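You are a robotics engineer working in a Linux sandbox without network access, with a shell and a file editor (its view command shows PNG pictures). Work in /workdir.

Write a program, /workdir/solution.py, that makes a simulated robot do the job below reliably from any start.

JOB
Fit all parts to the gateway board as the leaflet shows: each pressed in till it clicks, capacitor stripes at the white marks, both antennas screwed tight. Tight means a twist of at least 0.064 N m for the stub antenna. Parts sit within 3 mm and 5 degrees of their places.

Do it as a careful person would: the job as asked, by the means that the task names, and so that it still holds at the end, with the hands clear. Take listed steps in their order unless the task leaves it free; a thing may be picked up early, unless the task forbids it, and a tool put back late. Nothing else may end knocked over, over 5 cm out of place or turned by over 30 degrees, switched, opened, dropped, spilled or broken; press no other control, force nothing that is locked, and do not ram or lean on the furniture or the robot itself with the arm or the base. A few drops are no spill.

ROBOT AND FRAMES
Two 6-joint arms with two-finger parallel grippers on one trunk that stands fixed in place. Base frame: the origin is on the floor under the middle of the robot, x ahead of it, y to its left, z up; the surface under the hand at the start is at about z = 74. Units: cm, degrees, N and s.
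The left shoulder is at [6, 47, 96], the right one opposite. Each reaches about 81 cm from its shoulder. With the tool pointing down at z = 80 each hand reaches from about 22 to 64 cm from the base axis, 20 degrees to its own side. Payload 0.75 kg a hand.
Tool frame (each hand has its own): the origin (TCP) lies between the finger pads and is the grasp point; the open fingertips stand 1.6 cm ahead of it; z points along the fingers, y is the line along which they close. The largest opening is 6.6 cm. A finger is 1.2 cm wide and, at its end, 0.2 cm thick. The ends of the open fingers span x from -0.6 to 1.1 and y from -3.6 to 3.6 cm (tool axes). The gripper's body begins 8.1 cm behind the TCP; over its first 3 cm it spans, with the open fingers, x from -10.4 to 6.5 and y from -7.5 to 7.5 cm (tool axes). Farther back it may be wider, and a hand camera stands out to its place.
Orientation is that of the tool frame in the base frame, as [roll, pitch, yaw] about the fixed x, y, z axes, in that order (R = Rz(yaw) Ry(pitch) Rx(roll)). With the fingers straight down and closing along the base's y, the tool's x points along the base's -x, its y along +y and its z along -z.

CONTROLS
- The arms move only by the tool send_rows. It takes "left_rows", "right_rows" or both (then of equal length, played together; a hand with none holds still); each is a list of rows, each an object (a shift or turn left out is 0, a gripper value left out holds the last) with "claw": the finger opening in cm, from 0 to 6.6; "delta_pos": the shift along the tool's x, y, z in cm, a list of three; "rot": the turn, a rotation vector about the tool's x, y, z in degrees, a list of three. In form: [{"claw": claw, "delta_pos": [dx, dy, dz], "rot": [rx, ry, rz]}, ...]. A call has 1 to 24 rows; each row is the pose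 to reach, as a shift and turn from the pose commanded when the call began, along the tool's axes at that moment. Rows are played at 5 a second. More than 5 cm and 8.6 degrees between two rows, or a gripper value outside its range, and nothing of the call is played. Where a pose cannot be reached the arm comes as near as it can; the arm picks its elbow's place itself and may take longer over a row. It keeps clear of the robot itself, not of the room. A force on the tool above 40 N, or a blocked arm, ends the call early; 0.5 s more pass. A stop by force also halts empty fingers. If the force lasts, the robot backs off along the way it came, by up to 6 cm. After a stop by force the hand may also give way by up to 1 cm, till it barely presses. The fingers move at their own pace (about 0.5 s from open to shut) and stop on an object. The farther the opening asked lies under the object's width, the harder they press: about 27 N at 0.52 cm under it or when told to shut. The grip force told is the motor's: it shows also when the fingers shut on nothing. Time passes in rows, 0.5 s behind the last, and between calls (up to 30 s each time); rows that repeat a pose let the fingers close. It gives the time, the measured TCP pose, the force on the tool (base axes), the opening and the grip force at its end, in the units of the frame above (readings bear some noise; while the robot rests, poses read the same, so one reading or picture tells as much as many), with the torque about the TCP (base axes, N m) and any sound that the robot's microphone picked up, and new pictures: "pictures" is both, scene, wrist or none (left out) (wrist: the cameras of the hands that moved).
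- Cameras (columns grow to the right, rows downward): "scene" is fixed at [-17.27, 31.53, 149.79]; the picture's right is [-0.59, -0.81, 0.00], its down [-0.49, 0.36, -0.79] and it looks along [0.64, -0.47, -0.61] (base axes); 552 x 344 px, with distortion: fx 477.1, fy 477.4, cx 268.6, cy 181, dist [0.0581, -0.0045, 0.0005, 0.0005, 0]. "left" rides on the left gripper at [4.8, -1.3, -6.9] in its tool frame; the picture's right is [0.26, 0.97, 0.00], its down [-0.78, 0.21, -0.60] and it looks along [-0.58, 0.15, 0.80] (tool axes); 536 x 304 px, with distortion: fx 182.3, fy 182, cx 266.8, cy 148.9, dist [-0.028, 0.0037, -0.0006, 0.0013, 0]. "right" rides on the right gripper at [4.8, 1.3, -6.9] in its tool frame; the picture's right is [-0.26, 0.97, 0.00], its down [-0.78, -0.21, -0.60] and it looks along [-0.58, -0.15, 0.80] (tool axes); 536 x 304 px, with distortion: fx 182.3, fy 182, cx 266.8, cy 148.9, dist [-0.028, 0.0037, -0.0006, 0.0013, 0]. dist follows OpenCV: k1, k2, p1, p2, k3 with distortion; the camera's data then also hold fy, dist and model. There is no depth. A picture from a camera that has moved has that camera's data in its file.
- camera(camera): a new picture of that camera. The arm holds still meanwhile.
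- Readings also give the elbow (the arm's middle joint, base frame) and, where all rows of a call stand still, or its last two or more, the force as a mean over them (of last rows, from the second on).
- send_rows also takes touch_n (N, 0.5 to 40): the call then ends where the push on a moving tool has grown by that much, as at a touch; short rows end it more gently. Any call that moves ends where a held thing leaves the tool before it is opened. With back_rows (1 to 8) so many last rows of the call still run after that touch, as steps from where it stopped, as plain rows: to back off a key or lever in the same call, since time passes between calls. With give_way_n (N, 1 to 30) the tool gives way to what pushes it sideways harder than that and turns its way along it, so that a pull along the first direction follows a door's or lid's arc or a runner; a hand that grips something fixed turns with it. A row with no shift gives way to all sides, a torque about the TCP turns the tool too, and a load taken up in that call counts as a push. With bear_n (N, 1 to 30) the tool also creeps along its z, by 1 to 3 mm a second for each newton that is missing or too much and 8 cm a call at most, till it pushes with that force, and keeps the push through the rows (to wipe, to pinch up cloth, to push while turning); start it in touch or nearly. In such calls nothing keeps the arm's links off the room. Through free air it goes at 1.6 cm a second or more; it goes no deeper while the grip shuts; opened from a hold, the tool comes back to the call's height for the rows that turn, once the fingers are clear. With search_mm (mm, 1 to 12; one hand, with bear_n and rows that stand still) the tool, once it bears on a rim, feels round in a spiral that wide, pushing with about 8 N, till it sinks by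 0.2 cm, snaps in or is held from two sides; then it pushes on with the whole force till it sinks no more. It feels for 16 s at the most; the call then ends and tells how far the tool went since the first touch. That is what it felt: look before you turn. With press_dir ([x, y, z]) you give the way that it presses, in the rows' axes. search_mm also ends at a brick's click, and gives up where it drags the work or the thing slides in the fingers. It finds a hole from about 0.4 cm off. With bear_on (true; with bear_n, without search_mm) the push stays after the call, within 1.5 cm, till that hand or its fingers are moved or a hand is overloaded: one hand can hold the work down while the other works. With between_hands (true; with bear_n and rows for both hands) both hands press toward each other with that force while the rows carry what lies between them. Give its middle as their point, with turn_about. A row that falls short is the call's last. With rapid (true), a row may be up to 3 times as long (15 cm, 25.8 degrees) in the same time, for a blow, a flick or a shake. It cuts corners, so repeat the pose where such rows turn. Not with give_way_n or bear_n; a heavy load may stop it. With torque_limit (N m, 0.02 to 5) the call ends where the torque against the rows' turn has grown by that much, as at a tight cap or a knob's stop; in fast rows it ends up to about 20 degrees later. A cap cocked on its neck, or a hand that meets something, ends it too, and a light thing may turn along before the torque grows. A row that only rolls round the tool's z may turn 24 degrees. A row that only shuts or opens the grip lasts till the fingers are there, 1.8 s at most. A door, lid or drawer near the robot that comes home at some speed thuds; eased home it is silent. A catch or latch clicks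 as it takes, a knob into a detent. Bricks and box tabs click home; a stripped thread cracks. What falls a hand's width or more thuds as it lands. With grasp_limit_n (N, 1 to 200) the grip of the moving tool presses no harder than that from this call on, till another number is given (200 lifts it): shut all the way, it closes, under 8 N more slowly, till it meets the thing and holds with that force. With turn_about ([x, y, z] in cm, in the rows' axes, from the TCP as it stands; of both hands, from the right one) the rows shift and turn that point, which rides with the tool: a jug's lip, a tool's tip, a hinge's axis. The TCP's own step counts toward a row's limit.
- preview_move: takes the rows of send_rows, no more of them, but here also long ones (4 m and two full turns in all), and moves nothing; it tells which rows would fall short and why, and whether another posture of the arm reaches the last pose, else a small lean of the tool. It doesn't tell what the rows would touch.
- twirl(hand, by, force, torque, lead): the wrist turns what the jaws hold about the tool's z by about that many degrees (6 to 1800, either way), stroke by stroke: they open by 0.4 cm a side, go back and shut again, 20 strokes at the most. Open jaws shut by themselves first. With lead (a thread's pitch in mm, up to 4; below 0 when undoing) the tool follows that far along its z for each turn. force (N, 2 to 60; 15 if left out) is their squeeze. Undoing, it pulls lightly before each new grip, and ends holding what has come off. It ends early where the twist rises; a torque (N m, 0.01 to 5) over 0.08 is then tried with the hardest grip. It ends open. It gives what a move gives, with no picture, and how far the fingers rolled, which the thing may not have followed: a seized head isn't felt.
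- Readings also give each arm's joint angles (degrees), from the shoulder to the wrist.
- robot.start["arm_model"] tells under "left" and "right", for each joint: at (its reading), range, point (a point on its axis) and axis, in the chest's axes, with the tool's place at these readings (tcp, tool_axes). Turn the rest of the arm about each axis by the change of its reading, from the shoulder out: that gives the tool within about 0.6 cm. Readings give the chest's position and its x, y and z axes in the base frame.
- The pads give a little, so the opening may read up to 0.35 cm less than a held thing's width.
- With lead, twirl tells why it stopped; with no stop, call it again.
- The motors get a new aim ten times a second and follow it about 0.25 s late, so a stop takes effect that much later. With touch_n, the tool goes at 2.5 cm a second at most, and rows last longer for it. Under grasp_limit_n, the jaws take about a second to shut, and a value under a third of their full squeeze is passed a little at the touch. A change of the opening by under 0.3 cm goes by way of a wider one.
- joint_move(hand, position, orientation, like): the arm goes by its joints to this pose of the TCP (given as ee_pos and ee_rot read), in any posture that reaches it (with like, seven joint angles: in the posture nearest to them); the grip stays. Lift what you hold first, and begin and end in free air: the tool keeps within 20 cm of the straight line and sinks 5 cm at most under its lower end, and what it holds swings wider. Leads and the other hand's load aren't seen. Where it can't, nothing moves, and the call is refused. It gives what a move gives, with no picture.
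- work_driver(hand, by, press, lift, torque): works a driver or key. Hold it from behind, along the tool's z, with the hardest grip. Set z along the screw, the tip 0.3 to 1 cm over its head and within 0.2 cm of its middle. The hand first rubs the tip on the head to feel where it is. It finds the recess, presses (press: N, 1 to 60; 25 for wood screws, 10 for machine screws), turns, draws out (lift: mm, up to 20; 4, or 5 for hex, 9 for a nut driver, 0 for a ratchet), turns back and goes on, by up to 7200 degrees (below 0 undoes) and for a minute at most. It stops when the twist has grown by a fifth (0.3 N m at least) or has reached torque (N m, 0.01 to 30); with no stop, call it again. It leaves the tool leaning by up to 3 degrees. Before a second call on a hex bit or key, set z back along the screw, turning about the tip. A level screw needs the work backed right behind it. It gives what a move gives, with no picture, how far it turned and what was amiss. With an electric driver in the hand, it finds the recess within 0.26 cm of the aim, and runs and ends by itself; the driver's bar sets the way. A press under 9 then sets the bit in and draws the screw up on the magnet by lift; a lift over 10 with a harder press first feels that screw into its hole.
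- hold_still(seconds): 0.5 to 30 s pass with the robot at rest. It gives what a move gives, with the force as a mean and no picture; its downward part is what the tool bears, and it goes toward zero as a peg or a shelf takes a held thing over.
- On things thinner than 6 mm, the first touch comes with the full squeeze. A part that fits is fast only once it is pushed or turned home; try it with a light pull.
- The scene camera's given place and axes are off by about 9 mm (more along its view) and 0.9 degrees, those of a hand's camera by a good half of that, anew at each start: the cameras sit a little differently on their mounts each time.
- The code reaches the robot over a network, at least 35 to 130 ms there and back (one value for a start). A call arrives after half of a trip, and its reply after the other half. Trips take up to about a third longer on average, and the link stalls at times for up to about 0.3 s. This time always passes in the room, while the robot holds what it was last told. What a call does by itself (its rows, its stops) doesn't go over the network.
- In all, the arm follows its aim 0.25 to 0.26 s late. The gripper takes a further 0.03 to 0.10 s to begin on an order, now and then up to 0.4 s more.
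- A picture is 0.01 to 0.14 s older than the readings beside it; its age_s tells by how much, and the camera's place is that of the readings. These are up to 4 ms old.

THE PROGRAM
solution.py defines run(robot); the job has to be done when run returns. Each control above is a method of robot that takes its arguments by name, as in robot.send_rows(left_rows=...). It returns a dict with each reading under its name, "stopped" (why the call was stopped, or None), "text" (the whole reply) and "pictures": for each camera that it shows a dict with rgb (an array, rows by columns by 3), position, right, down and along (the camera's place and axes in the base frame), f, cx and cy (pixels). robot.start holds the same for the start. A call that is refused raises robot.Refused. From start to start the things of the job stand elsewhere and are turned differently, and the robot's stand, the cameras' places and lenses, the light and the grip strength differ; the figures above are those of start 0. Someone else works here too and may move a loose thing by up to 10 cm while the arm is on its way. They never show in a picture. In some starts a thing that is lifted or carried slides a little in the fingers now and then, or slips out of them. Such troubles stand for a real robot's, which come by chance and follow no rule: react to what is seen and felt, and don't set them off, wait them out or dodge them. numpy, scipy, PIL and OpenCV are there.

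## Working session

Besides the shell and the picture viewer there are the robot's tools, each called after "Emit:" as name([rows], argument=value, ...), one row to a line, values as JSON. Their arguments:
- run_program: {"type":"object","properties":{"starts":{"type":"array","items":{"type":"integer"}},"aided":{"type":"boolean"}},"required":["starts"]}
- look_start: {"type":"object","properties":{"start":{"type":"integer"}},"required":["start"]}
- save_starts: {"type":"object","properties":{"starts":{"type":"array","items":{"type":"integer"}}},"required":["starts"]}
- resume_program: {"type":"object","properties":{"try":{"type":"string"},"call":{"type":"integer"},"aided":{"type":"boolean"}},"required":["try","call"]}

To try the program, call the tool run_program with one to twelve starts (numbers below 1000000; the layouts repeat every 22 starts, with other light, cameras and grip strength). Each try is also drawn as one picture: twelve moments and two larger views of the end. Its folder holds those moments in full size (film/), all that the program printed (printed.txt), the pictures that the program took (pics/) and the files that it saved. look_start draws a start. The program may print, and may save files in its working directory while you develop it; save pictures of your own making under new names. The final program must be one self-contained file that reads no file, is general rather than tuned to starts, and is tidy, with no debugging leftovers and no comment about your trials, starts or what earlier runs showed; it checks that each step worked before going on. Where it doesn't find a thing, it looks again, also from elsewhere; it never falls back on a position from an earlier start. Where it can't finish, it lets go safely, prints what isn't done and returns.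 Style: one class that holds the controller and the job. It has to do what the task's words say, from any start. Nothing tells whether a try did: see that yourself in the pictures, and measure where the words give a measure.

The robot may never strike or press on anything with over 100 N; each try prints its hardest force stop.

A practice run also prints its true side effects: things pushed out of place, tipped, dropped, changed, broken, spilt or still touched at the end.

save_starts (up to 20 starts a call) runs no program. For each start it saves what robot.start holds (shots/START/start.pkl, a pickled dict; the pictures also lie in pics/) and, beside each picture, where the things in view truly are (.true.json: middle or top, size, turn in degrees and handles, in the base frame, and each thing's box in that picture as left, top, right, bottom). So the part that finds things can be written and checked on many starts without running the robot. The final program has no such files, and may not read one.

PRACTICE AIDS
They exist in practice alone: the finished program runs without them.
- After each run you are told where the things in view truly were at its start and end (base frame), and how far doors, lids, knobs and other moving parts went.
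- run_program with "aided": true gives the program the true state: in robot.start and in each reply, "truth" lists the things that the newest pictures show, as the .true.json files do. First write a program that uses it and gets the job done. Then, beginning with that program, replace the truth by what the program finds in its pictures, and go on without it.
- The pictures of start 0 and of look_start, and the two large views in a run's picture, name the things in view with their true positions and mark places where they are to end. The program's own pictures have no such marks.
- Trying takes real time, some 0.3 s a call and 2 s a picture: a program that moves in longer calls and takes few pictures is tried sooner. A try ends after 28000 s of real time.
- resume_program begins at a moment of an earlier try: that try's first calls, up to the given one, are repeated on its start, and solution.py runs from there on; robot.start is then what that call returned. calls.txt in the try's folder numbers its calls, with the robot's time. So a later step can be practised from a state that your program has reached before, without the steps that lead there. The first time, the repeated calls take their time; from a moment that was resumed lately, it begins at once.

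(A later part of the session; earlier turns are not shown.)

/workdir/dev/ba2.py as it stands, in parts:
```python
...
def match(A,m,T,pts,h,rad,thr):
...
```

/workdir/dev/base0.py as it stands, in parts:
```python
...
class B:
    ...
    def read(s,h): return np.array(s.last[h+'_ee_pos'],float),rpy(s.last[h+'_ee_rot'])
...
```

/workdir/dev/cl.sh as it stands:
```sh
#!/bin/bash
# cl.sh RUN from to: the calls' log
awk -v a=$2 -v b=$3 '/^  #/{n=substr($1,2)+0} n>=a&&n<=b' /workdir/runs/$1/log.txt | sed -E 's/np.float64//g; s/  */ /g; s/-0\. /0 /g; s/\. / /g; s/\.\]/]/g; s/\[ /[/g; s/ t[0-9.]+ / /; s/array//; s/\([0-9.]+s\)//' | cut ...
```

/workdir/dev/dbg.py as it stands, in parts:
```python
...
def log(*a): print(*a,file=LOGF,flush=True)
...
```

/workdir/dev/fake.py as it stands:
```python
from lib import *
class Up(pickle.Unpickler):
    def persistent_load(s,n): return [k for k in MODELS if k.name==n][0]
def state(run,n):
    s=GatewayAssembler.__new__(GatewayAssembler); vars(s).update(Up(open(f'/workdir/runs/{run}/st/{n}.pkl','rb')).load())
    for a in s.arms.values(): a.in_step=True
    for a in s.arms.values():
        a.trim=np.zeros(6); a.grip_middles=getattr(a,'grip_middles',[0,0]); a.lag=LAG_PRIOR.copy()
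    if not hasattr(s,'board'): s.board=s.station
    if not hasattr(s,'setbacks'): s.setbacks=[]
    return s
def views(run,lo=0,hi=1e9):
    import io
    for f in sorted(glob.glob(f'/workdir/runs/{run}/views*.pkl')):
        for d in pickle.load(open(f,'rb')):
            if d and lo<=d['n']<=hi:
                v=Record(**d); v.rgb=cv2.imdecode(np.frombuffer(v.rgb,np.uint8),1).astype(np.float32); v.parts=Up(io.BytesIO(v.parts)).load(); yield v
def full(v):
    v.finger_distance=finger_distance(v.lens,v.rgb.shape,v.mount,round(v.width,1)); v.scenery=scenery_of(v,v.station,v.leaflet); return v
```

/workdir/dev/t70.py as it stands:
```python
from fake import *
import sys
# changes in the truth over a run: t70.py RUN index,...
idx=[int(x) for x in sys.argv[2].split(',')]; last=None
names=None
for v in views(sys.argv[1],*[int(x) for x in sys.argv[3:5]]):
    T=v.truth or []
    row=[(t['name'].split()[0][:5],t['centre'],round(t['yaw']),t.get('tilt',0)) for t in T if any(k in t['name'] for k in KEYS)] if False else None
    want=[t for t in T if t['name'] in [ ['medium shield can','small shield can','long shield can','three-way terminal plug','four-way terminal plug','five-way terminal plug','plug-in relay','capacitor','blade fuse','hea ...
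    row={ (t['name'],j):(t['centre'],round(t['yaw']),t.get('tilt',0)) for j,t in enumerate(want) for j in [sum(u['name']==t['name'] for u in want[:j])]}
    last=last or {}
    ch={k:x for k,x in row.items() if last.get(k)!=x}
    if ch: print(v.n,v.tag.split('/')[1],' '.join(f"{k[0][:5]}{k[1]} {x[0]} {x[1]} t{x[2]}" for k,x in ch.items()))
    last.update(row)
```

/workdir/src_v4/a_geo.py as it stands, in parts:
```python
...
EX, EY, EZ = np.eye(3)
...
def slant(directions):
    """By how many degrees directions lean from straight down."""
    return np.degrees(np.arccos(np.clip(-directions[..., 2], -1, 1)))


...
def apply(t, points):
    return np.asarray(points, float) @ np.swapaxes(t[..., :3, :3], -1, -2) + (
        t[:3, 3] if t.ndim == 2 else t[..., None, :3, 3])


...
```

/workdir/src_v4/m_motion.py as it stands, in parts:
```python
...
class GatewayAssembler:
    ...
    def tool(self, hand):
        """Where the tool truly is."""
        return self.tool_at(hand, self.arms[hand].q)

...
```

View /workdir/v/a.png

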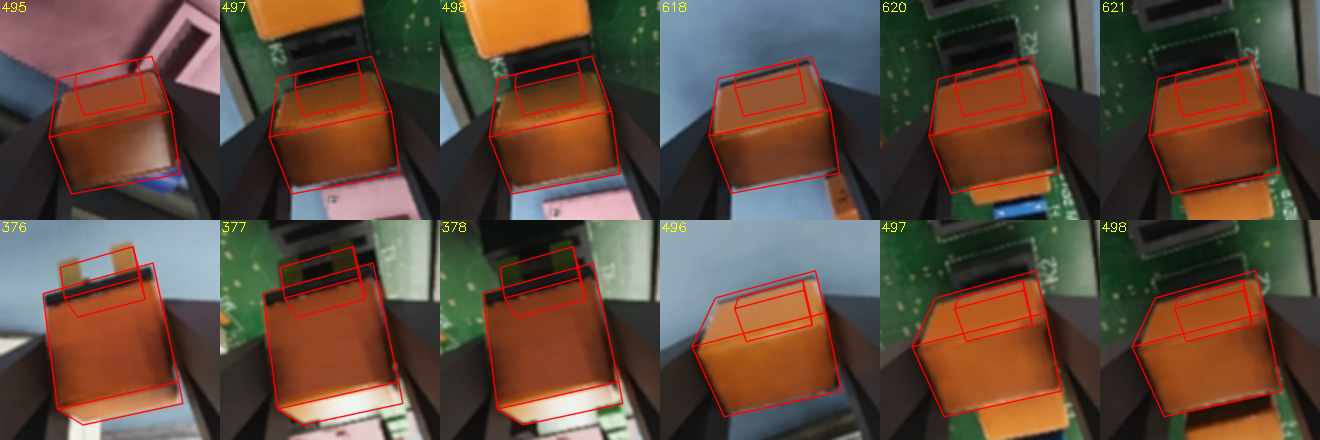

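```bash
cd /workdir/dev; cat > t102.py <<'E'
# true tilt and offset of held parts before insertion
from fake import *
import sys,re
NAME={'medium can':'medium shield can','small can':'small shield can','long can':'long shield can','3-way plug':'three-way terminal plug','4-way plug':'four-way terminal plug','5-way plug':'five-way terminal plug','relay':'plug-in relay','capacitor':'capacitor','red fuse':'blade fuse','blue fuse':'blade fuse','heat sink':'heat sink','orange radio card':'radio card','purple radio card':'radio card','antenna':'stub antenna'}
for run in sys.argv[1:]:
    L=open(f'/workdir/runs/{run}/log.txt').read().split('\n'); spots={}; n=0; cur=None
    for l in L:
        m=re.match(r'  #(\d+) t(\S+) (\S+)',l)
        if m:
            n=int(m[1])
            if m[3].startswith('creep/insert'): cur=n; spots[cur]=0
            if m[3].startswith('dip/touch_down') and cur: spots[cur]+=1
            if m[3].startswith(('let_go','lift')): cur=None
    out=[]; lift=None
    for v in views(run):
        h=[p for p in v.parts if p.state=='held']
        if not h or not v.truth: continue
        p=h[0]; P=v.tool@p.in_hand; c=apply(P,p.kind.height/2*EZ)
        T=[t for t in v.truth if t['name']==NAME[p.kind.name] and np.linalg.norm(t['centre']-c)<1.5]
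        if not T: continue
        t=T[0]; bel=slant(-P[:3,2])
        if v.tag.startswith('lift/pick'): lift=(t.get('tilt',0),round(bel),p.flat)
        if v.tag.startswith('creep/insert') and (t.get('tilt',0)>2 or spots.get(v.n,0)>1):
            out.append(f"{v.n} {p.kind.name[:6]} tilt {t.get('tilt',0)}/{bel:.0f} lift{lift} x{spots.get(v.n)} sl{slant(v.tool[:3,2]):.0f}")
    print(run,'\n   '+'\n   '.join(out))
E
python3 t102.py 026_start{1,4,6,7,8,10,11} | sed 's/np.True_/T/; s/np.False_/F/; s/True/T/; s/False/F/'
```

```text
026_start1 
   378 relay tilt 1/0 lift(1, 1, T) x4 sl40
   410 relay tilt 1/0 lift(1, 1, T) x8 sl40
   553 relay tilt 4/0 lift(90, 90, T) x1 sl39
   580 capaci tilt 3/0 lift(16, 14, F) x4 sl18
   699 orange tilt 6/5 lift(90, 91, T) x4 sl46
   876 orange tilt 3/1 lift(90, 90, T) x3 sl49
026_start4 
   242 red fu tilt 3/0 lift(87, 87, T) x1 sl50
   498 relay tilt 8/1 lift(9, 0, T) x4 sl1
   529 relay tilt 8/0 lift(9, 0, T) x8 sl0
   690 capaci tilt 0/0 lift(0, 0, T) x2 sl0
   802 purple tilt 4/1 lift(86, 91, T) x2 sl50
026_start6 
   296 red fu tilt 10/1 lift(87, 87, T) x1 sl29
026_start7 
   200 heat s tilt 3/0 lift(0, 0, T) x1 sl0
   238 red fu tilt 3/0 lift(86, 87, T) x1 sl49
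026_start8 
   
026_start10 
   238 blue f tilt 3/0 lift(86, 87, T) x1 sl50
   575 relay tilt 7/1 lift(89, 90, T) x1 sl50
   671 capaci tilt 2/1 lift(90, 89, T) x4 sl45
   751 purple tilt 5/0 lift(90, 92, T) x1 sl50
   766 purple tilt 15/0 lift(90, 92, T) x1 sl50
   982 orange tilt 1/1 lift(90, 90, T) x3 sl49
   1014 orange tilt 24/0 lift(90, 90, T) x8 sl50
026_start11 
   143 heat s tilt 1/0 lift(0, 1, T) x2 sl20
   237 blue f tilt 8/0 lift(86, 87, T) x1 sl32
```

```bash
cd /workdir/dev; ./cl.sh 026_start1 690 812 140 | grep -v "line_up\|hop\|^REFIT 1 \[0 0 0 0 0\|^CHECK" | cut -c1-140 | sed 's/stops so far.*//' | awk 'NR<42 || NR>62'; python3 t70.py 026_start1 6,7,10 690 1000
```

```text
 #690 travel/go_over r [-15.35 0.62 1.47] z [-0.11 -0.64 -0.76] F [-7 -6 4] w 6.57 0.0 
 #691 rest/pick r [-15.32 0.62 1.45] z [-0.11 -0.64 -0.76] F [-3 -1 -0] w 4.78 0.0 
 #692 creep/pick r [-15.29 0.56 -0.01] z [-0.11 -0.64 -0.76] F [-6 -6 4] w 4.78 0.0 
 #693 creep/pick r [-15.4 0.49 -1.04] z [-0.11 -0.64 -0.76] F [-6 -5 5] w 4.78 0.0 
 #695 rest/pick r [-15.36 0.56 -1.06] z [-0.11 -0.64 -0.76] F [-1 -1 -0] w 3.27 25.6 
 #696 lift/pick r* [-15.75 -2.28 0.95] rv [-62.5 74.2 61.3] F [5 5 -6] w 3.27 26.2 
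REFIT 1 [0.01 0 0.03 0 0.15 0 ] 
 #697 travel/go_over r* [-10.76 9.72 7.57] rv [-5.9 27.1 56 ] F [8 7 -3] w 3.27 26.1 
 #698 travel/go_over r* [-1.24 1.85 11.03] rv [2.8 5.4 21.1] F [8 3 -2] w 3.27 26.3 right hand out of reach, approached as far as the arm ca
SIGHT_SOCKET seat [-0.05 -6.91 0.21] fix [-0.05 -0.11 0.01] part-seat [-1.2 8.76 10.81 3.03 5.44 21.06] 
 #699 creep/insert r* [-1.66 1.08 10.34] rv [1.7 5.2 20.8] F [1 0 4] w 3.27 26.2 
SIGHT_SOCKET seat [-0.05 -6.82 0.28] fix [-0.05 -0.02 0.08] part-seat [-1.62 7.89 10.07 1.98 5.31 20.9 ] 
 #704 dip/touch_down r* [-2.38 1.53 9.9 ] rv [1.2 6 22.2] F [7 4 -2] w 3.27 25.7 right hand out of reach, approached as far as the arm can: 
 #705 bear/feel_in r* [-1.78 1.83 18.44] rv [3.1 -4.5 23 ] F [8 3 -2] w 3.27 25.2 
 #706 bear/feel_in r* [-3.47 1.5 25.79] rv [5 -13.3 23.6] F [7 4 2] w 3.27 26.4 
 #707 bear/feel_in r* [-6.22 0.31 31.53] rv [6.2 -20.8 24.3] F [5 4 4] w 3.27 26.1 
 #714 dip/touch_down r* [-7.84 -20.15 12.27] rv [125.7 -10.6 13.5] F [-4 2 6] w 3.27 25.3 right hand out of reach, approached as far as the 
 #715 bear/feel_in r* [0.56 -1.55 14.7 ] rv [110.4 -2.5 33 ] F [-11 -6 0] w 3.27 26.4 the right wrist leant on something, up to 15 N
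 #716 bear/feel_in r* [3.37 19.85 13.89] rv [92.4 6.1 52.7] F [-4 -2 4] w 3.27 26.1 the right wrist leant on something, up to 20 N | heard: 
 #717 bear/feel_in r* [3.9 31.15 9.24] rv [79 11.9 61.4] F [-15 -8 7] w 3.27 25.8 right hand out of reach, approached as far as the arm can:
 #724 dip/touch_down r* [-1.06 -7.06 0.62] rv [-5.1 9.4 0 ] F [-9 -2 12] w 3.27 26.4 
 #725 bear/feel_in r* [-0.59 -7.09 0.36] rv [-5.2 8.4 0.1] F [-4 -3 19] w 3.3 26.3 
 #726 bear/feel_in r* [-0.36 -7.13 -0.04] rv [-5.4 8.1 0 ] F [-6 -5 19] w 3.36 27.3 
 #727 bear/feel_in r* [-0.27 -7.1 -0.34] rv [-5.1 7.5 -0.4] F [-10 -6 36] w 3.37 27.2 
 #736 dip/touch_down r* [0.07 -6.79 0.05] rv [-0.5 -0.5 0.2] F [0 0 3] w 3.36 26.7 
 #737 bear/feel_in r* [0.15 -6.82 -0.07] rv [-1.3 -1 0.7] F [-5 -2 24] w 3.31 26.8 
 #738 bear/feel_in r* [0.13 -6.75 -0.13] rv [-2.2 -1.1 1.7] F [-7 -2 36] w 3.31 26.9 
FEEL_IN orange radio card True off [0.18 0.06 -0.41 -1.85 -1.02 1.81] depth 0.70 
 #739 creep/press_home r* [0.06 -6.73 -0.14] rv [-2.6 -0.7 2.1] F [-2 -1 1] w 3.31 26.3 
 #740 bear/press_home r* [0.17 -6.71 -0.2 ] rv [-3.3 -1.3 2.7] F [-9 -2 32] w 3.31 26.3 
 #741 bear/press_home r* [0.2 -6.65 -0.12] rv [-3.7 -1.7 3.1] F [-2 2 4] w 3.31 26.7 
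TROUBLE the right arm was stopped: stopped in row 2 (right hand): the force on the tool passed its limit at 40 N (the readings are from afte
 #742 rest/recover r* [0.19 -6.64 -0.12] rv [-3.6 -1.7 3.1] F [-2 1 2] w 3.31 27.3 
 #743 lift/recover r* [0.09 -6.44 2.25] rv [-3.7 -1.5 3.1] F [6 1 -8] w 3.31 26.0 
 #744 travel/go_over r* [-0.07 -5.89 8.32] rv [-3.7 -1.2 3.2] F [-1 0 -6] w 3.32 26.4 
 #745 swing/travel r* [0.09 -5.72 8.48] rv [-3.2 -1.6 3.3] F [4 3 -3] w 3.32 26.4 
 #746 travel/go_over r* [-9.18 20.64 8.34] rv [60.7 50.2 -35.3] F [-7 -6 3] w 3.32 25.9 
 #747 travel/go_over r* [-16.07 27.43 -0.84] rv [61.5 73.8 -62.2] F [-5 -5 6] w 3.32 26.0 
REFIT 1 [0.7 0 -0.35 0 45.21 0 ] 
 #748 creep/lay_down r* [-16.83 28.06 -1.94] rv [61.5 74.5 -61 ] F [-8 -10 7] w 3.32 26.3 
 #749 creep/lay_down r* [-16.78 28.06 -1.95] rv [61.5 74.4 -60.9] F [-1 4 9] w 3.32 26.0 
 #769 travel/go_over r [-15.01 24.75 8.59] z [-0.21 0.59 -0.78] F [7 5 -3] w 6.6 0.0 
 #770 travel/go_over r [-16.36 25.46 1.46] z [-0.13 0.63 -0.76] F [-3 -3 4] w 6.6 0.1 
 #771 rest/pick r [-16.37 25.41 1.33] z [-0.13 0.63 -0.77] F [-1 0 -2] w 4.79 0.1 
 #772 creep/pick r [-16.34 25.35 -0.09] z [-0.13 0.63 -0.77] F [-2 -2 4] w 4.79 0.1 
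 #774 creep/pick r [-16.24 25.34 -1.21] z [-0.12 0.64 -0.76] F [-1 -2 6] w 4.79 0.1 
 #775 rest/pick r [-16.17 25.36 -1.19] z [-0.11 0.64 -0.76] F [0 -1 1] w 3.27 25.4 
 #776 lift/pick r* [-16.84 28.28 1.08] rv [62.3 73.8 -60.9] F [6 6 -8] w 3.27 26.0 
REFIT 1 [-0.05 0 0.06 0 0.02 0 ] 
 #777 travel/go_over r* [-4.56 12.62 8.05] rv [48.3 28.2 -18.1] F [7 6 -4] w 3.27 26.2 
 #778 travel/go_over r* [-0.02 -6.33 2.12] rv [0.4 0.3 0.5] F [-3 0 5] w 3.27 26.2 
SIGHT_SOCKET seat [-0.18 -6.84 0.23] fix [-0.18 -0.04 0.03] part-seat [0.16 0.51 1.89 0.52 0.43 0.44] 
 #779 creep/insert r* [-0.26 -6.98 1.21] rv [0.3 0.3 0 ] F [2 1 3] w 3.27 25.8 
SIGHT_SOCKET seat [0.06 -6.82 0.19] fix [0.06 -0.02 -0.01] part-seat [-0.32 -0.16 1.02 0.5 0.23 0.27] 
 #782 dip/touch_down r* [0.06 -6.87 0.63] rv [-0.8 0.2 -0.6] F [-2 -1 5] w 3.27 25.8 
 #783 bear/feel_in r* [0.07 -6.89 0.42] rv [-0.5 0.2 -0.7] F [7 2 4] w 3.27 25.7 
FEEL_IN orange radio card True off [0.01 -0.07 0.23 -0.26 0.17 -0.45] depth 0.70 
 #784 creep/press_home r* [0.14 -6.83 0.32] rv [-0.2 -0.1 -0.7] F [1 0 6] w 3.27 26.1 
 #785 bear/press_home r* [0.14 -6.85 0.31] rv [-0.5 -0.3 -0.5] F [5 2 11] w 3.27 25.8 
 #786 bear/press_home r* [0.14 -6.85 0.3 ] rv [-0.5 -0.4 -0.5] F [2 1 18] w 3.27 26.0 
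 #787 bear/press_home r* [0.13 -6.85 0.28] rv [-0.5 -0.4 -0.5] F [2 0 21] w 3.27 26.5 
 #788 bear/press_home r* [0.1 -6.85 0.27] rv [-0.7 -0.3 -0.5] F [2 -2 26] w 3.27 25.8 
 #789 bear/press_home r* [0.06 -6.86 0.25] rv [-0.8 -0.3 -0.4] F [6 0 26] w 3.3 25.8 
 #790 bear/press_home r* [0.07 -6.87 0.24] rv [-1 -0.5 -0.4] F [7 0 33] w 3.29 26.0 
 #791 bear/press_home r* [0.07 -6.86 0.27] rv [-1 -0.6 -0.4] F [0 0 8] w 3.29 25.9 
PRESS_HOME orange radio card False off [0.01 -0.04 0.08 -0.74 -0.71 -0.18] 
 #792 rest/stands_in r* [0.07 -6.85 0.29] rv [-0.9 -0.5 -0.3] F [-2 -1 -3] w 3.29 26.0 
STANDS_IN True 
 #793 let_go/insert r [-0.77 -6.68 3.18] z [0.77 -0.01 -0.63] F [-1 1 -2] w 4.79 0.1 
 #794 lift/let_go r [-0.73 -6.48 6.59] z [0.77 -0.01 -0.63] F [7 2 -7] w 4.79 0.1 
 #795 rest/press_top r [-0.74 -6.43 6.65] z [0.77 0 -0.63] F [0 0 0] w 0.0 22.7 
 #796 travel/go_over r [0.3 -6.58 7.39] z [0 0 -1] F [2 0 4] w 0.0 23.3 
 #797 creep/press_top r [0.41 -6.74 6.51] z [0 -0.01 -1 ] F [-2 0 3] w 0.0 22.7 
 #800 dip/touch_down r [0.35 -6.74 5.24] z [-0.03 -0.01 -1 ] F [-6 -2 2] w 0.0 22.5 
 #801 bear/press_top r [-0.05 -6.83 4.46] z [-0.05 -0.02 -1 ] F [-1 0 3] w 0.0 22.6 
 #802 lift/press_top r [-0.09 -6.83 8.07] z [-0.05 -0.02 -1 ] F [0 -2 -6] w 0.0 22.7 
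 #803 rest/press_top r [-0.11 -6.79 8.11] z [-0.05 -0.02 -1 ] F [-2 -1 -1] w 6.63 0.0 
PRESS_TOP ('orange radio card', np.False_, []) 
 #804 travel/look_from r [-19.47 31.71 2.98] z [-0.35 0.21 -0.91] F [2 3 3] w 6.63 0.1 
 #805 travel/look_from r [-22.67 30.64 2.86] z [0 0.21 -0.98] F [-4 -8 2] w 6.63 0.1 
PERCEIVE purple radio card [26.8 1.3 74.6] up[-1 0 -0.01] m1.22 ex 
PLAN purple radio card [26.8 1.3 74.6] up[-1 0 -0.01] m1.22 ex -> right None more1 slant 1>0 w3.40+1.4 tip[0.24 0 2.1 ] y[0 -1 0] camup -0.0
 #806 travel/go_over r [-22.02 30.41 11.24] z [-0.02 0.09 -1 ] F [-5 -13 -0] w 6.63 0.1 
 #807 travel/go_over r [-21.46 31.48 1.76] z [-0.01 0 -1 ] F [1 3 4] w 6.63 0.2 
 #808 rest/pick r [-21.45 31.42 1.74] z [-0.01 0 -1 ] F [0 0 -2] w 4.81 0.1 
 #809 creep/pick r [-21.16 31.55 0.24] z [-0.02 -0.01 -1 ] F [-6 -13 2] w 4.81 0.1 
 #812 creep/pick r [-21.2 31.58 -0.63] z [-0.02 -0.01 -1 ] F [2 2 2] w 4.81 0.2 
690 go_over plug-0 [42.4, -37.0, 78.5] -90 t0 plug-1 [42.4, -42.2, 78.5] 90 t1 plug-2 [42.4, -39.6, 78.5] -90 t0 capac0 [48.0, -18.1, 77.9] -90 t2 capac1 [47.9, -21.5, 77.8] -90 t0 radio0 [32.4, -30.8, 74.6] -10 t90
696 pick radio0 [32.5, -30.7, 77.5] -10 t90
698 go_over radio0 [46.9, -28.2, 89.3] -69 t5
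699 insert radio0 [46.5, -29.0, 88.4] -69 t6
747 go_over plug-1 [45.8, -41.8, 77.8] 58 t90 plug-2 [42.4, -39.6, 78.5] -90 t1 capac1 [48.0, -21.5, 77.8] -90 t0 radio0 [32.1, -4.0, 76.6] -170 t127
753 go_over radio0 [31.4, -3.5, 74.6] -169 t90
765 look_from plug-1 [45.8, -41.8, 77.8] 59 t90 capac0 [47.9, -18.1, 77.8] -90 t0 capac1 [47.9, -21.5, 77.8] -90 t0
776 pick radio0 [31.4, -3.4, 77.6] -169 t90
778 go_over radio0 [48.3, -36.3, 80.4] -90 t2
779 insert radio0 [48.1, -37.0, 79.5] -90 t2
792 stands_in plug-0 [42.3, -37.0, 78.5] -90 t0 plug-1 [45.8, -41.8, 77.8] 58 t90 plug-2 [42.3, -39.6, 78.5] -90 t1 radio0 [48.4, -36.8, 78.6] -90 t4
796 go_over radio0 [50.2, -36.8, 77.2] -90 t90
804 look_from radio0 [26.7, 1.4, 74.6] -70 t90
815 pick radio0 [26.7, 1.5, 77.8] -71 t90
817 go_over radio0 [32.3, -30.7, 75.7] -10 t89
822 look_from radio0 [32.4, -30.9, 74.6] -10 t90
825 go_over radio0 [50.2, -36.8, 77.2] -90 t90
846 look_from plug-0 [42.4, -37.0, 78.5] -90 t0 plug-1 [45.5, -41.8, 77.8] 55 t90 plug-2 [42.4, -39.6, 78.5] -90 t0 capac0 [48.0, -18.1, 77.8] -90 t0 capac1 [48.0, -21.5, 77.8] -90 t0 radio0 [50.3, -36.8, 77.2] -90 t90
857 pick plug-0 [42.3, -37.0, 78.5] -90 t0 plug-1 [45.4, -41.8, 77.8] 55 t90 plug-2 [42.3, -39.6, 78.5] -90 t0 capac0 [47.9, -18.1, 77.8] -90 t0 capac1 [47.9, -21.5, 77.8] -90 t0 radio0 [50.3, -36.7, 80.2] -90 t90
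858 go_over radio0 [32.4, -30.6, 75.7] 10 t90
864 look_from radio0 [32.5, -30.7, 74.6] 10 t90
873 pick radio0 [32.5, -30.7, 77.5] 8 t90
875 go_over radio0 [48.3, -36.8, 80.4] -90 t4
876 insert radio0 [48.1, -36.9, 79.5] -90 t3
909 stands_in radio0 [48.4, -36.7, 78.6] -89 t10
914 go_over plug-0 [42.4, -37.0, 78.5] -90 t0 plug-2 [42.4, -39.6, 78.5] -90 t0 capac0 [48.0, -18.1, 77.8] -90 t0 radio0 [49.9, -36.8, 77.4] -84 t97
936 pick capac0 [47.9, -18.1, 77.8] -90 t0 radio0 [50.0, -36.7, 80.4] -85 t96
937 go_over radio0 [32.5, -30.6, 74.8] 10 t82
943 look_from radio0 [32.5, -30.8, 74.6] 9 t90
954 pick radio0 [32.3, -30.7, 77.5] 9 t90
956 go_over radio0 [48.4, -36.8, 80.7] -90 t0
957 insert radio0 [48.0, -36.9, 79.6] -90 t1
971 look_from plug-1 [45.5, -41.8, 77.8] 55 t90 capac0 [48.0, -18.1, 77.8] -90 t0 capac1 [48.0, -21.5, 77.8] -90 t0 radio0 [48.0, -41.4, 78.6] -90 t0
972 look_from radio0 [48.0, -36.8, 78.6] -90 t2
982 go_over radio0 [48.0, -41.4, 78.6] -90 t0
```

```bash
cd /workdir/dev; cat t90.py; sed -n 1,203p ../src/c_see.py
```

```text
# board views with printed frames drawn (by the arm model): t90.py RUN n1,n2
from fake import *
import sys
run=sys.argv[1]; ns=[int(x) for x in sys.argv[2].split(',')]; ims=[]
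for v in views(run,min(ns),max(ns)):
    if v.n in ns:
        im=big(v.rgb,1.6); L=inverse(v.camera)@v.station; P=apply(L,PRINT_POINTS[0]); P=P[(P[:,2]>1)&(np.abs(P[:,:2]).max(1)<2*P[:,2])]
        dots(im,project(v.lens,P),1.6,r=.8); P=apply(L,RIM_POINTS[0]); P=P[(P[:,2]>1)&(np.abs(P[:,:2]).max(1)<2*P[:,2])]; dots(im,project(v.lens,P),1.6,(255,255,0),r=.8)
        cv2.putText(im,f'{v.n} {v.tag[:30]}',(4,16),0,.55,(255,255,0),2); ims.append(im); print(v.n,v.q.round(1))
show(ims,2)
# ---------------------------------------------------------------- measuring with the hand cameras

def pixel_slopes(lens, camera, points, normals):
    """How far each point's pixel moves along its normal as the point moves along the outer axes."""
    local = apply(inverse(camera), points)
    change = project(lens, local[:, None] + 0.01 * np.eye(3)) - project(lens, local)[:, None]
    return 100 * (change * normals[:, None]).sum(-1) @ camera[:3, :3].T


def step_slopes(slopes, points, pivot):
    """The same for a step of the whole body that the points belong to."""
    return np.c_[slopes, np.radians(np.cross(points - pivot, slopes))]


def robust_step(slopes, errors, sigma, prior, offset):
    """The step that best removes the errors while keeping near the prior, and what the errors tell of it."""
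    step = np.zeros(slopes.shape[1])
    for softness in (6.0, 3.0, 2.0, 2.0):
        weight = 1 / sigma ** 2 / (1 + ((errors - slopes @ step) / sigma / softness) ** 2) ** 2
        information = (slopes.T * weight) @ slopes
        step = np.linalg.solve(information + prior, slopes.T @ (weight * errors) - prior @ offset)
    return step, information, np.abs(errors - slopes @ step) < 2.5 * sigma


def joined(*finders):
    return lambda camera: [np.concatenate(column) for column in zip(*(find(camera) for find in finders))]


def fit_camera(lens, camera, start, spread, stages):
    """Refines a camera's pose; each stage finds points of known lines in the picture."""
    prior = np.diag(1 / np.square(spread))
    for find, sigma in stages:
        points, normals, errors, clear = find(camera)
        points, normals, errors = points[clear], normals[clear], errors[clear]
        slopes = -step_slopes(pixel_slopes(lens, camera, points, normals), points, camera[:3, 3])
        step, information, good = robust_step(slopes, errors, sigma, prior, difference(camera, start))
        camera = nudged(camera, step)
    return Record(camera=camera, information=information, found=int(good.sum()), tried=len(clear))


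def search_camera(lens, start, spread, shapes, widths, rng):
    """Coarse search for the camera's pose at which each set of lines encloses its marked pixels."""
    total = np.zeros(6)
    for i, width in enumerate(widths):
        images = [cv2.GaussianBlur(inside, (0, 0), 0.6 * width) for _, _, inside in shapes]

        def score(steps):
            back = inverse(nudged(start, total + steps))
            contrasts = []
            for (points, directions, _), image in zip(shapes, images):
                pixels, normals = line_normals(lens, apply(back, points), directions @ back[:, :3, :3].swapaxes(1, 2))
                contrast = sample(image, pixels - width * normals) - sample(image, pixels + width * normals)
                contrasts.append(contrast * in_picture(image, pixels))
            return np.hstack(contrasts).mean(1) - 0.002 * (((total + steps) / spread) ** 2).sum(1)

        total = total + best_of(score, np.array(spread) / (1 + 1.5 * i), 8, 300, rng)[0]
    return nudged(start, total)


def measure_mount(view, start, rng):
    """The camera's pose on the hand, from the outlines of the open fingers."""
    points, directions = along_lines(FINGER_EDGES, 0.25)
    points = points + view.width / 2 * EY
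    points, directions = np.r_[points, points @ MIRROR], np.r_[directions, -directions @ MIRROR]
    light = view.rgb.max(2)
    spread = (0.6, 0.6, 0.6, 0.5, 0.5, 0.5)

    def finder(reach):
        def find(camera):
            back = inverse(camera)
            pixels, normals = line_normals(view.lens, apply(back, points), directions @ back[:3, :3].T)
            errors, rise = find_steps(light, pixels, normals, reach)
            dark = sample(light, pixels + (errors - 2.5)[:, None] * normals) < 125
            return points, normals, errors, (rise > 35) & dark & in_picture(light, pixels, 6)
        return find

    guess = search_camera(view.lens, start, spread, [(points, directions, np.clip((130 - light) / 50, 0, 1))],
                          (7, 2.5), rng)
    fit = fit_camera(view.lens, guess, start, spread, [(finder(r), r / 10) for r in (8, 5, 3, 2)])
    return fit if fit.found > 0.65 * fit.tried else None


def greenness(rgb):
    """1 where a pixel has the board's green, 0 where it is not green at all."""
    return np.clip(((rgb[..., 1] - np.maximum(rgb[..., 0], rgb[..., 2])) / (rgb[..., 1] + 20) - 0.03) / 0.15, 0, 1)


def pinkness(rgb):
    return np.clip(((np.minimum(rgb[..., 0], 1.15 * rgb[..., 2]) - rgb[..., 1]) / (rgb[..., 0] + 20) + 0.06) / 0.16, 0, 1)


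def blueness(rgb):
    return np.clip(((rgb[..., 2] - rgb[..., 0]) / (rgb[..., 2] + 20) - 0.08) / 0.15, 0, 1)


def balance(mat):
    """The gains that give the mat its usual colour."""
    return (np.array([125.0, 165.0, 200.0]) / mat).astype(np.float32)


def find_pattern(view, start, spread, pattern, rng):
    """The level pose near the start at which each group of points falls on its colour."""
    maps = [cv2.GaussianBlur(colour(view.rgb), (0, 0), 1.0) for _, colour, _ in pattern]

    def places(steps):
        return nudged(start, np.insert(steps, [2, 2, 2], 0, axis=-1))

    def score(steps):
        local = inverse(view.camera) @ places(steps)
        total = -0.003 * ((steps / spread) ** 2).sum(1)
        for image, (points, _, weight) in zip(maps, pattern):
            pixels = project(view.lens, apply(local, points))
            total += weight * np.where(in_picture(image, pixels), sample(image, pixels), 0.3).mean(1)
        return total

    step, value = best_of(score, np.array(spread, float), 12, 500, rng)
    return places(step), value


def find_station(view, rng):
    """Roughly where the green board lies between its two pink trays."""
    sides = np.array([[-1], [1]])
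    trays = grid(np.linspace(-7, 10, 6), (sides * np.linspace(18.6, 44.7, 7)).ravel(), TRAY_LEVEL)
    board = grid(np.linspace(-8, 8, 6), np.linspace(-13.5, 13.5, 7), 0)
    pattern = [(trays, pinkness, 0.7), (board, greenness, 0.3)]
    return find_pattern(view, pose([50, -20, TABLE_HEIGHT - TABLE_LEVEL]), (8, 18, 4), pattern, rng)


def find_leaflet(view, station, rng):
    """Where the leaflet's foot cuts the blue mat off."""
    heights = np.array([1.0, 3.0, 5.0])[:, None] * unit(np.array([15.4, 0, 25.2]))
    sheet = np.concatenate([heights + y * EY for y in (-20.2, 20.2)] + [heights[0] + grid([0], range(-18, 19, 4), 0)])
    mat = np.concatenate([heights + y * EY for y in (-22, 22)] + [grid([-0.9], range(-18, 19, 4), 0)])
    pattern = [(mat, blueness, 1.0), (sheet, blueness, -1.0)]
    return find_pattern(view, station @ pose([20, 0, TABLE_LEVEL]), (3, 9, 4), pattern, rng)


def measure_board(view, start, spread, blockers, rng):
    """The camera's pose in the station's frame, from the board's rim and the frames printed on it."""
    green, pink = greenness(view.rgb), pinkness(view.rgb)
    white = cv2.GaussianBlur(np.log(view.rgb.sum(2) + 60), (0, 0), 0.5)

    def visible(camera, lines, bodies, margin):
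        back = inverse(camera)
        local = apply(back, lines[0])
        pixels, normals = line_normals(view.lens, local, lines[1] @ back[:3, :3].T)
        keep = in_picture(green, pixels, 5) & (local[:, 2] > 2)
        keep &= sample(view.finger_distance, pixels) > margin + 1
        points, pixels, normals = lines[0][keep], pixels[keep], normals[keep]
        for side in (-1, 1):
            rays = sight_lines(view.lens, np.r_[pixels + 2 * side * normals, [[0, 0]]])[:-1] @ camera[:3, :3].T
            keep = np.isinf(nearest_entry(bodies, camera[:3, 3], rays))
            points, pixels, normals = points[keep], pixels[keep], normals[keep]
        return points, pixels, normals

    def rim(image, lines, reach):
        def find(camera):
            points, pixels, normals = visible(camera, lines, blockers, reach / 2)
            errors, rise = find_steps(image, pixels, normals, reach)
            return points, normals, errors, rise > 0.25
        return find

    def frames(reach):
        def find(camera):
            points, pixels, normals = visible(camera, PRINT_POINTS, blockers, 2)
            offsets = np.arange(-reach, reach + 0.01, 0.5)
            middle, left, right = (across(white, pixels, normals, offsets + k) for k in (0, -1.7, 1.7))
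            errors, ridge = peak(middle - (left + right) / 2 - 0.3 * np.abs(left - right), offsets)
            return points, normals, errors, ridge > 0.03
        return find

    camera, stages = start, [(frames(2.5), 0.5), (frames(2), 0.3), (frames(1.5), 0.25)]
    if spread[0] > 0.2:
        rims = [(green, RIM_POINTS), (pink, tray_rims(start[:3, 3]))]
        shapes = [(points, -directions, np.where(view.finger_distance > 0, image, 0.5).astype(np.float32))
                  for image, (points, directions) in rims]
        camera = search_camera(view.lens, start, spread, shapes, (10, 3) if spread[0] > 0.5 else (3,), rng)
        stages = [(joined(*(rim(*r, reach) for r in rims)), reach / 6) for reach in (6, 3)] + [
            (joined(frames(reach), rim(*rims[1], 2.5)), sigma) for reach, sigma in ((3, 0.7), (2, 0.4), (1.5, 0.3))]
    return fit_camera(view.lens, camera, start, spread, stages)


def finger_distance(lens, shape, mount, width):
    """For each pixel, how many pixels it lies from the fingers."""
    v, u = np.mgrid[0:shape[0]:2, 0:shape[1]:2]
    rays = sight_lines(lens, np.stack([u, v], -1) + 0.5) @ mount[:3, :3].T
    free = np.isinf(nearest_entry(fingers_at(np.eye(4), width), mount[:3, 3], rays)).reshape(u.shape)
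    distance = cv2.distanceTransform(free.astype(np.uint8), cv2.DIST_L2, 5)
    return cv2.resize(np.maximum(2 * distance - 1, 0), shape[1::-1])


def shows(view, points, margin):
    """Which points lie in the picture, that many pixels from its border and from the fingers."""
    local = apply(inverse(view.camera), points)
    pixels = project(view.lens, local)
    return (local[..., 2] > 1) & in_picture(view.rgb, pixels, margin) & (sample(view.finger_distance, pixels) > margin)


def weight_root(information, floor):
    """The matrix that weighs a measured pose, allowing for a least uncertainty."""
    covariance = np.linalg.inv(information + 1e-6 * np.eye(6)) + np.diag(np.square(floor))
    return np.linalg.cholesky(np.linalg.inv(covariance)).T
```

```bash
cd /workdir/dev; grep -h "SIGHT_SOCKET" ../runs/026_start1/log.txt | tail -12 | cut -c1-70; python3 t90.py 026_start1 778,779,875,876,956,957
```

```text
SIGHT_SOCKET seat [-0.18 -6.84  0.23] fix [-0.18 -0.04  0.03] part-sea
SIGHT_SOCKET seat [ 0.06 -6.82  0.19] fix [ 0.06 -0.02 -0.01] part-sea
SIGHT_SOCKET seat [ -0.04 -11.4    0.23] fix [-0.04 -0.03  0.03] part-
SIGHT_SOCKET seat [ -0.05 -11.35   0.2 ] fix [-0.05  0.02  0.  ] part-
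SIGHT_SOCKET seat [-0.08 -6.8   0.2 ] fix [-0.08  0.   -0.  ] part-sea
SIGHT_SOCKET seat [-0.06 -6.8   0.17] fix [-0.06  0.   -0.03] part-sea
SIGHT_SOCKET seat [-0.04 -6.82  0.19] fix [-0.04 -0.02 -0.01] part-sea
SIGHT_SOCKET seat [-0.06 -6.81  0.21] fix [-0.06 -0.01  0.01] part-sea
SIGHT_SOCKET seat [ 5.93 11.9   0.5 ] fix [0. 0. 0.] part-seat [-0.01 
SIGHT_SOCKET seat [ 5.93 11.9   0.5 ] fix [0. 0. 0.] part-seat [ 0.01 
SIGHT_SOCKET seat [  5.92 -11.96   0.54] fix [-0.01 -0.06  0.04] part-
SIGHT_SOCKET seat [  5.92 -11.95   0.53] fix [-0.01 -0.05  0.03] part-
778 [ 21.4 -58.5 125.2  34.4 -29.  -14.2]
779 [ 20.7 -56.9 125.9  31.9 -30.8 -11.8]
875 [ 21.1 -60.5 126.1  36.4 -27.2 163.8]
876 [ 21.3 -58.8 126.1  36.2 -28.3 164.6]
956 [  21.2  -60.3  126.  -143.7   28.   -16. ]
957 [  21.3  -58.5  126.6 -145.9   30.1  -13.6]
```

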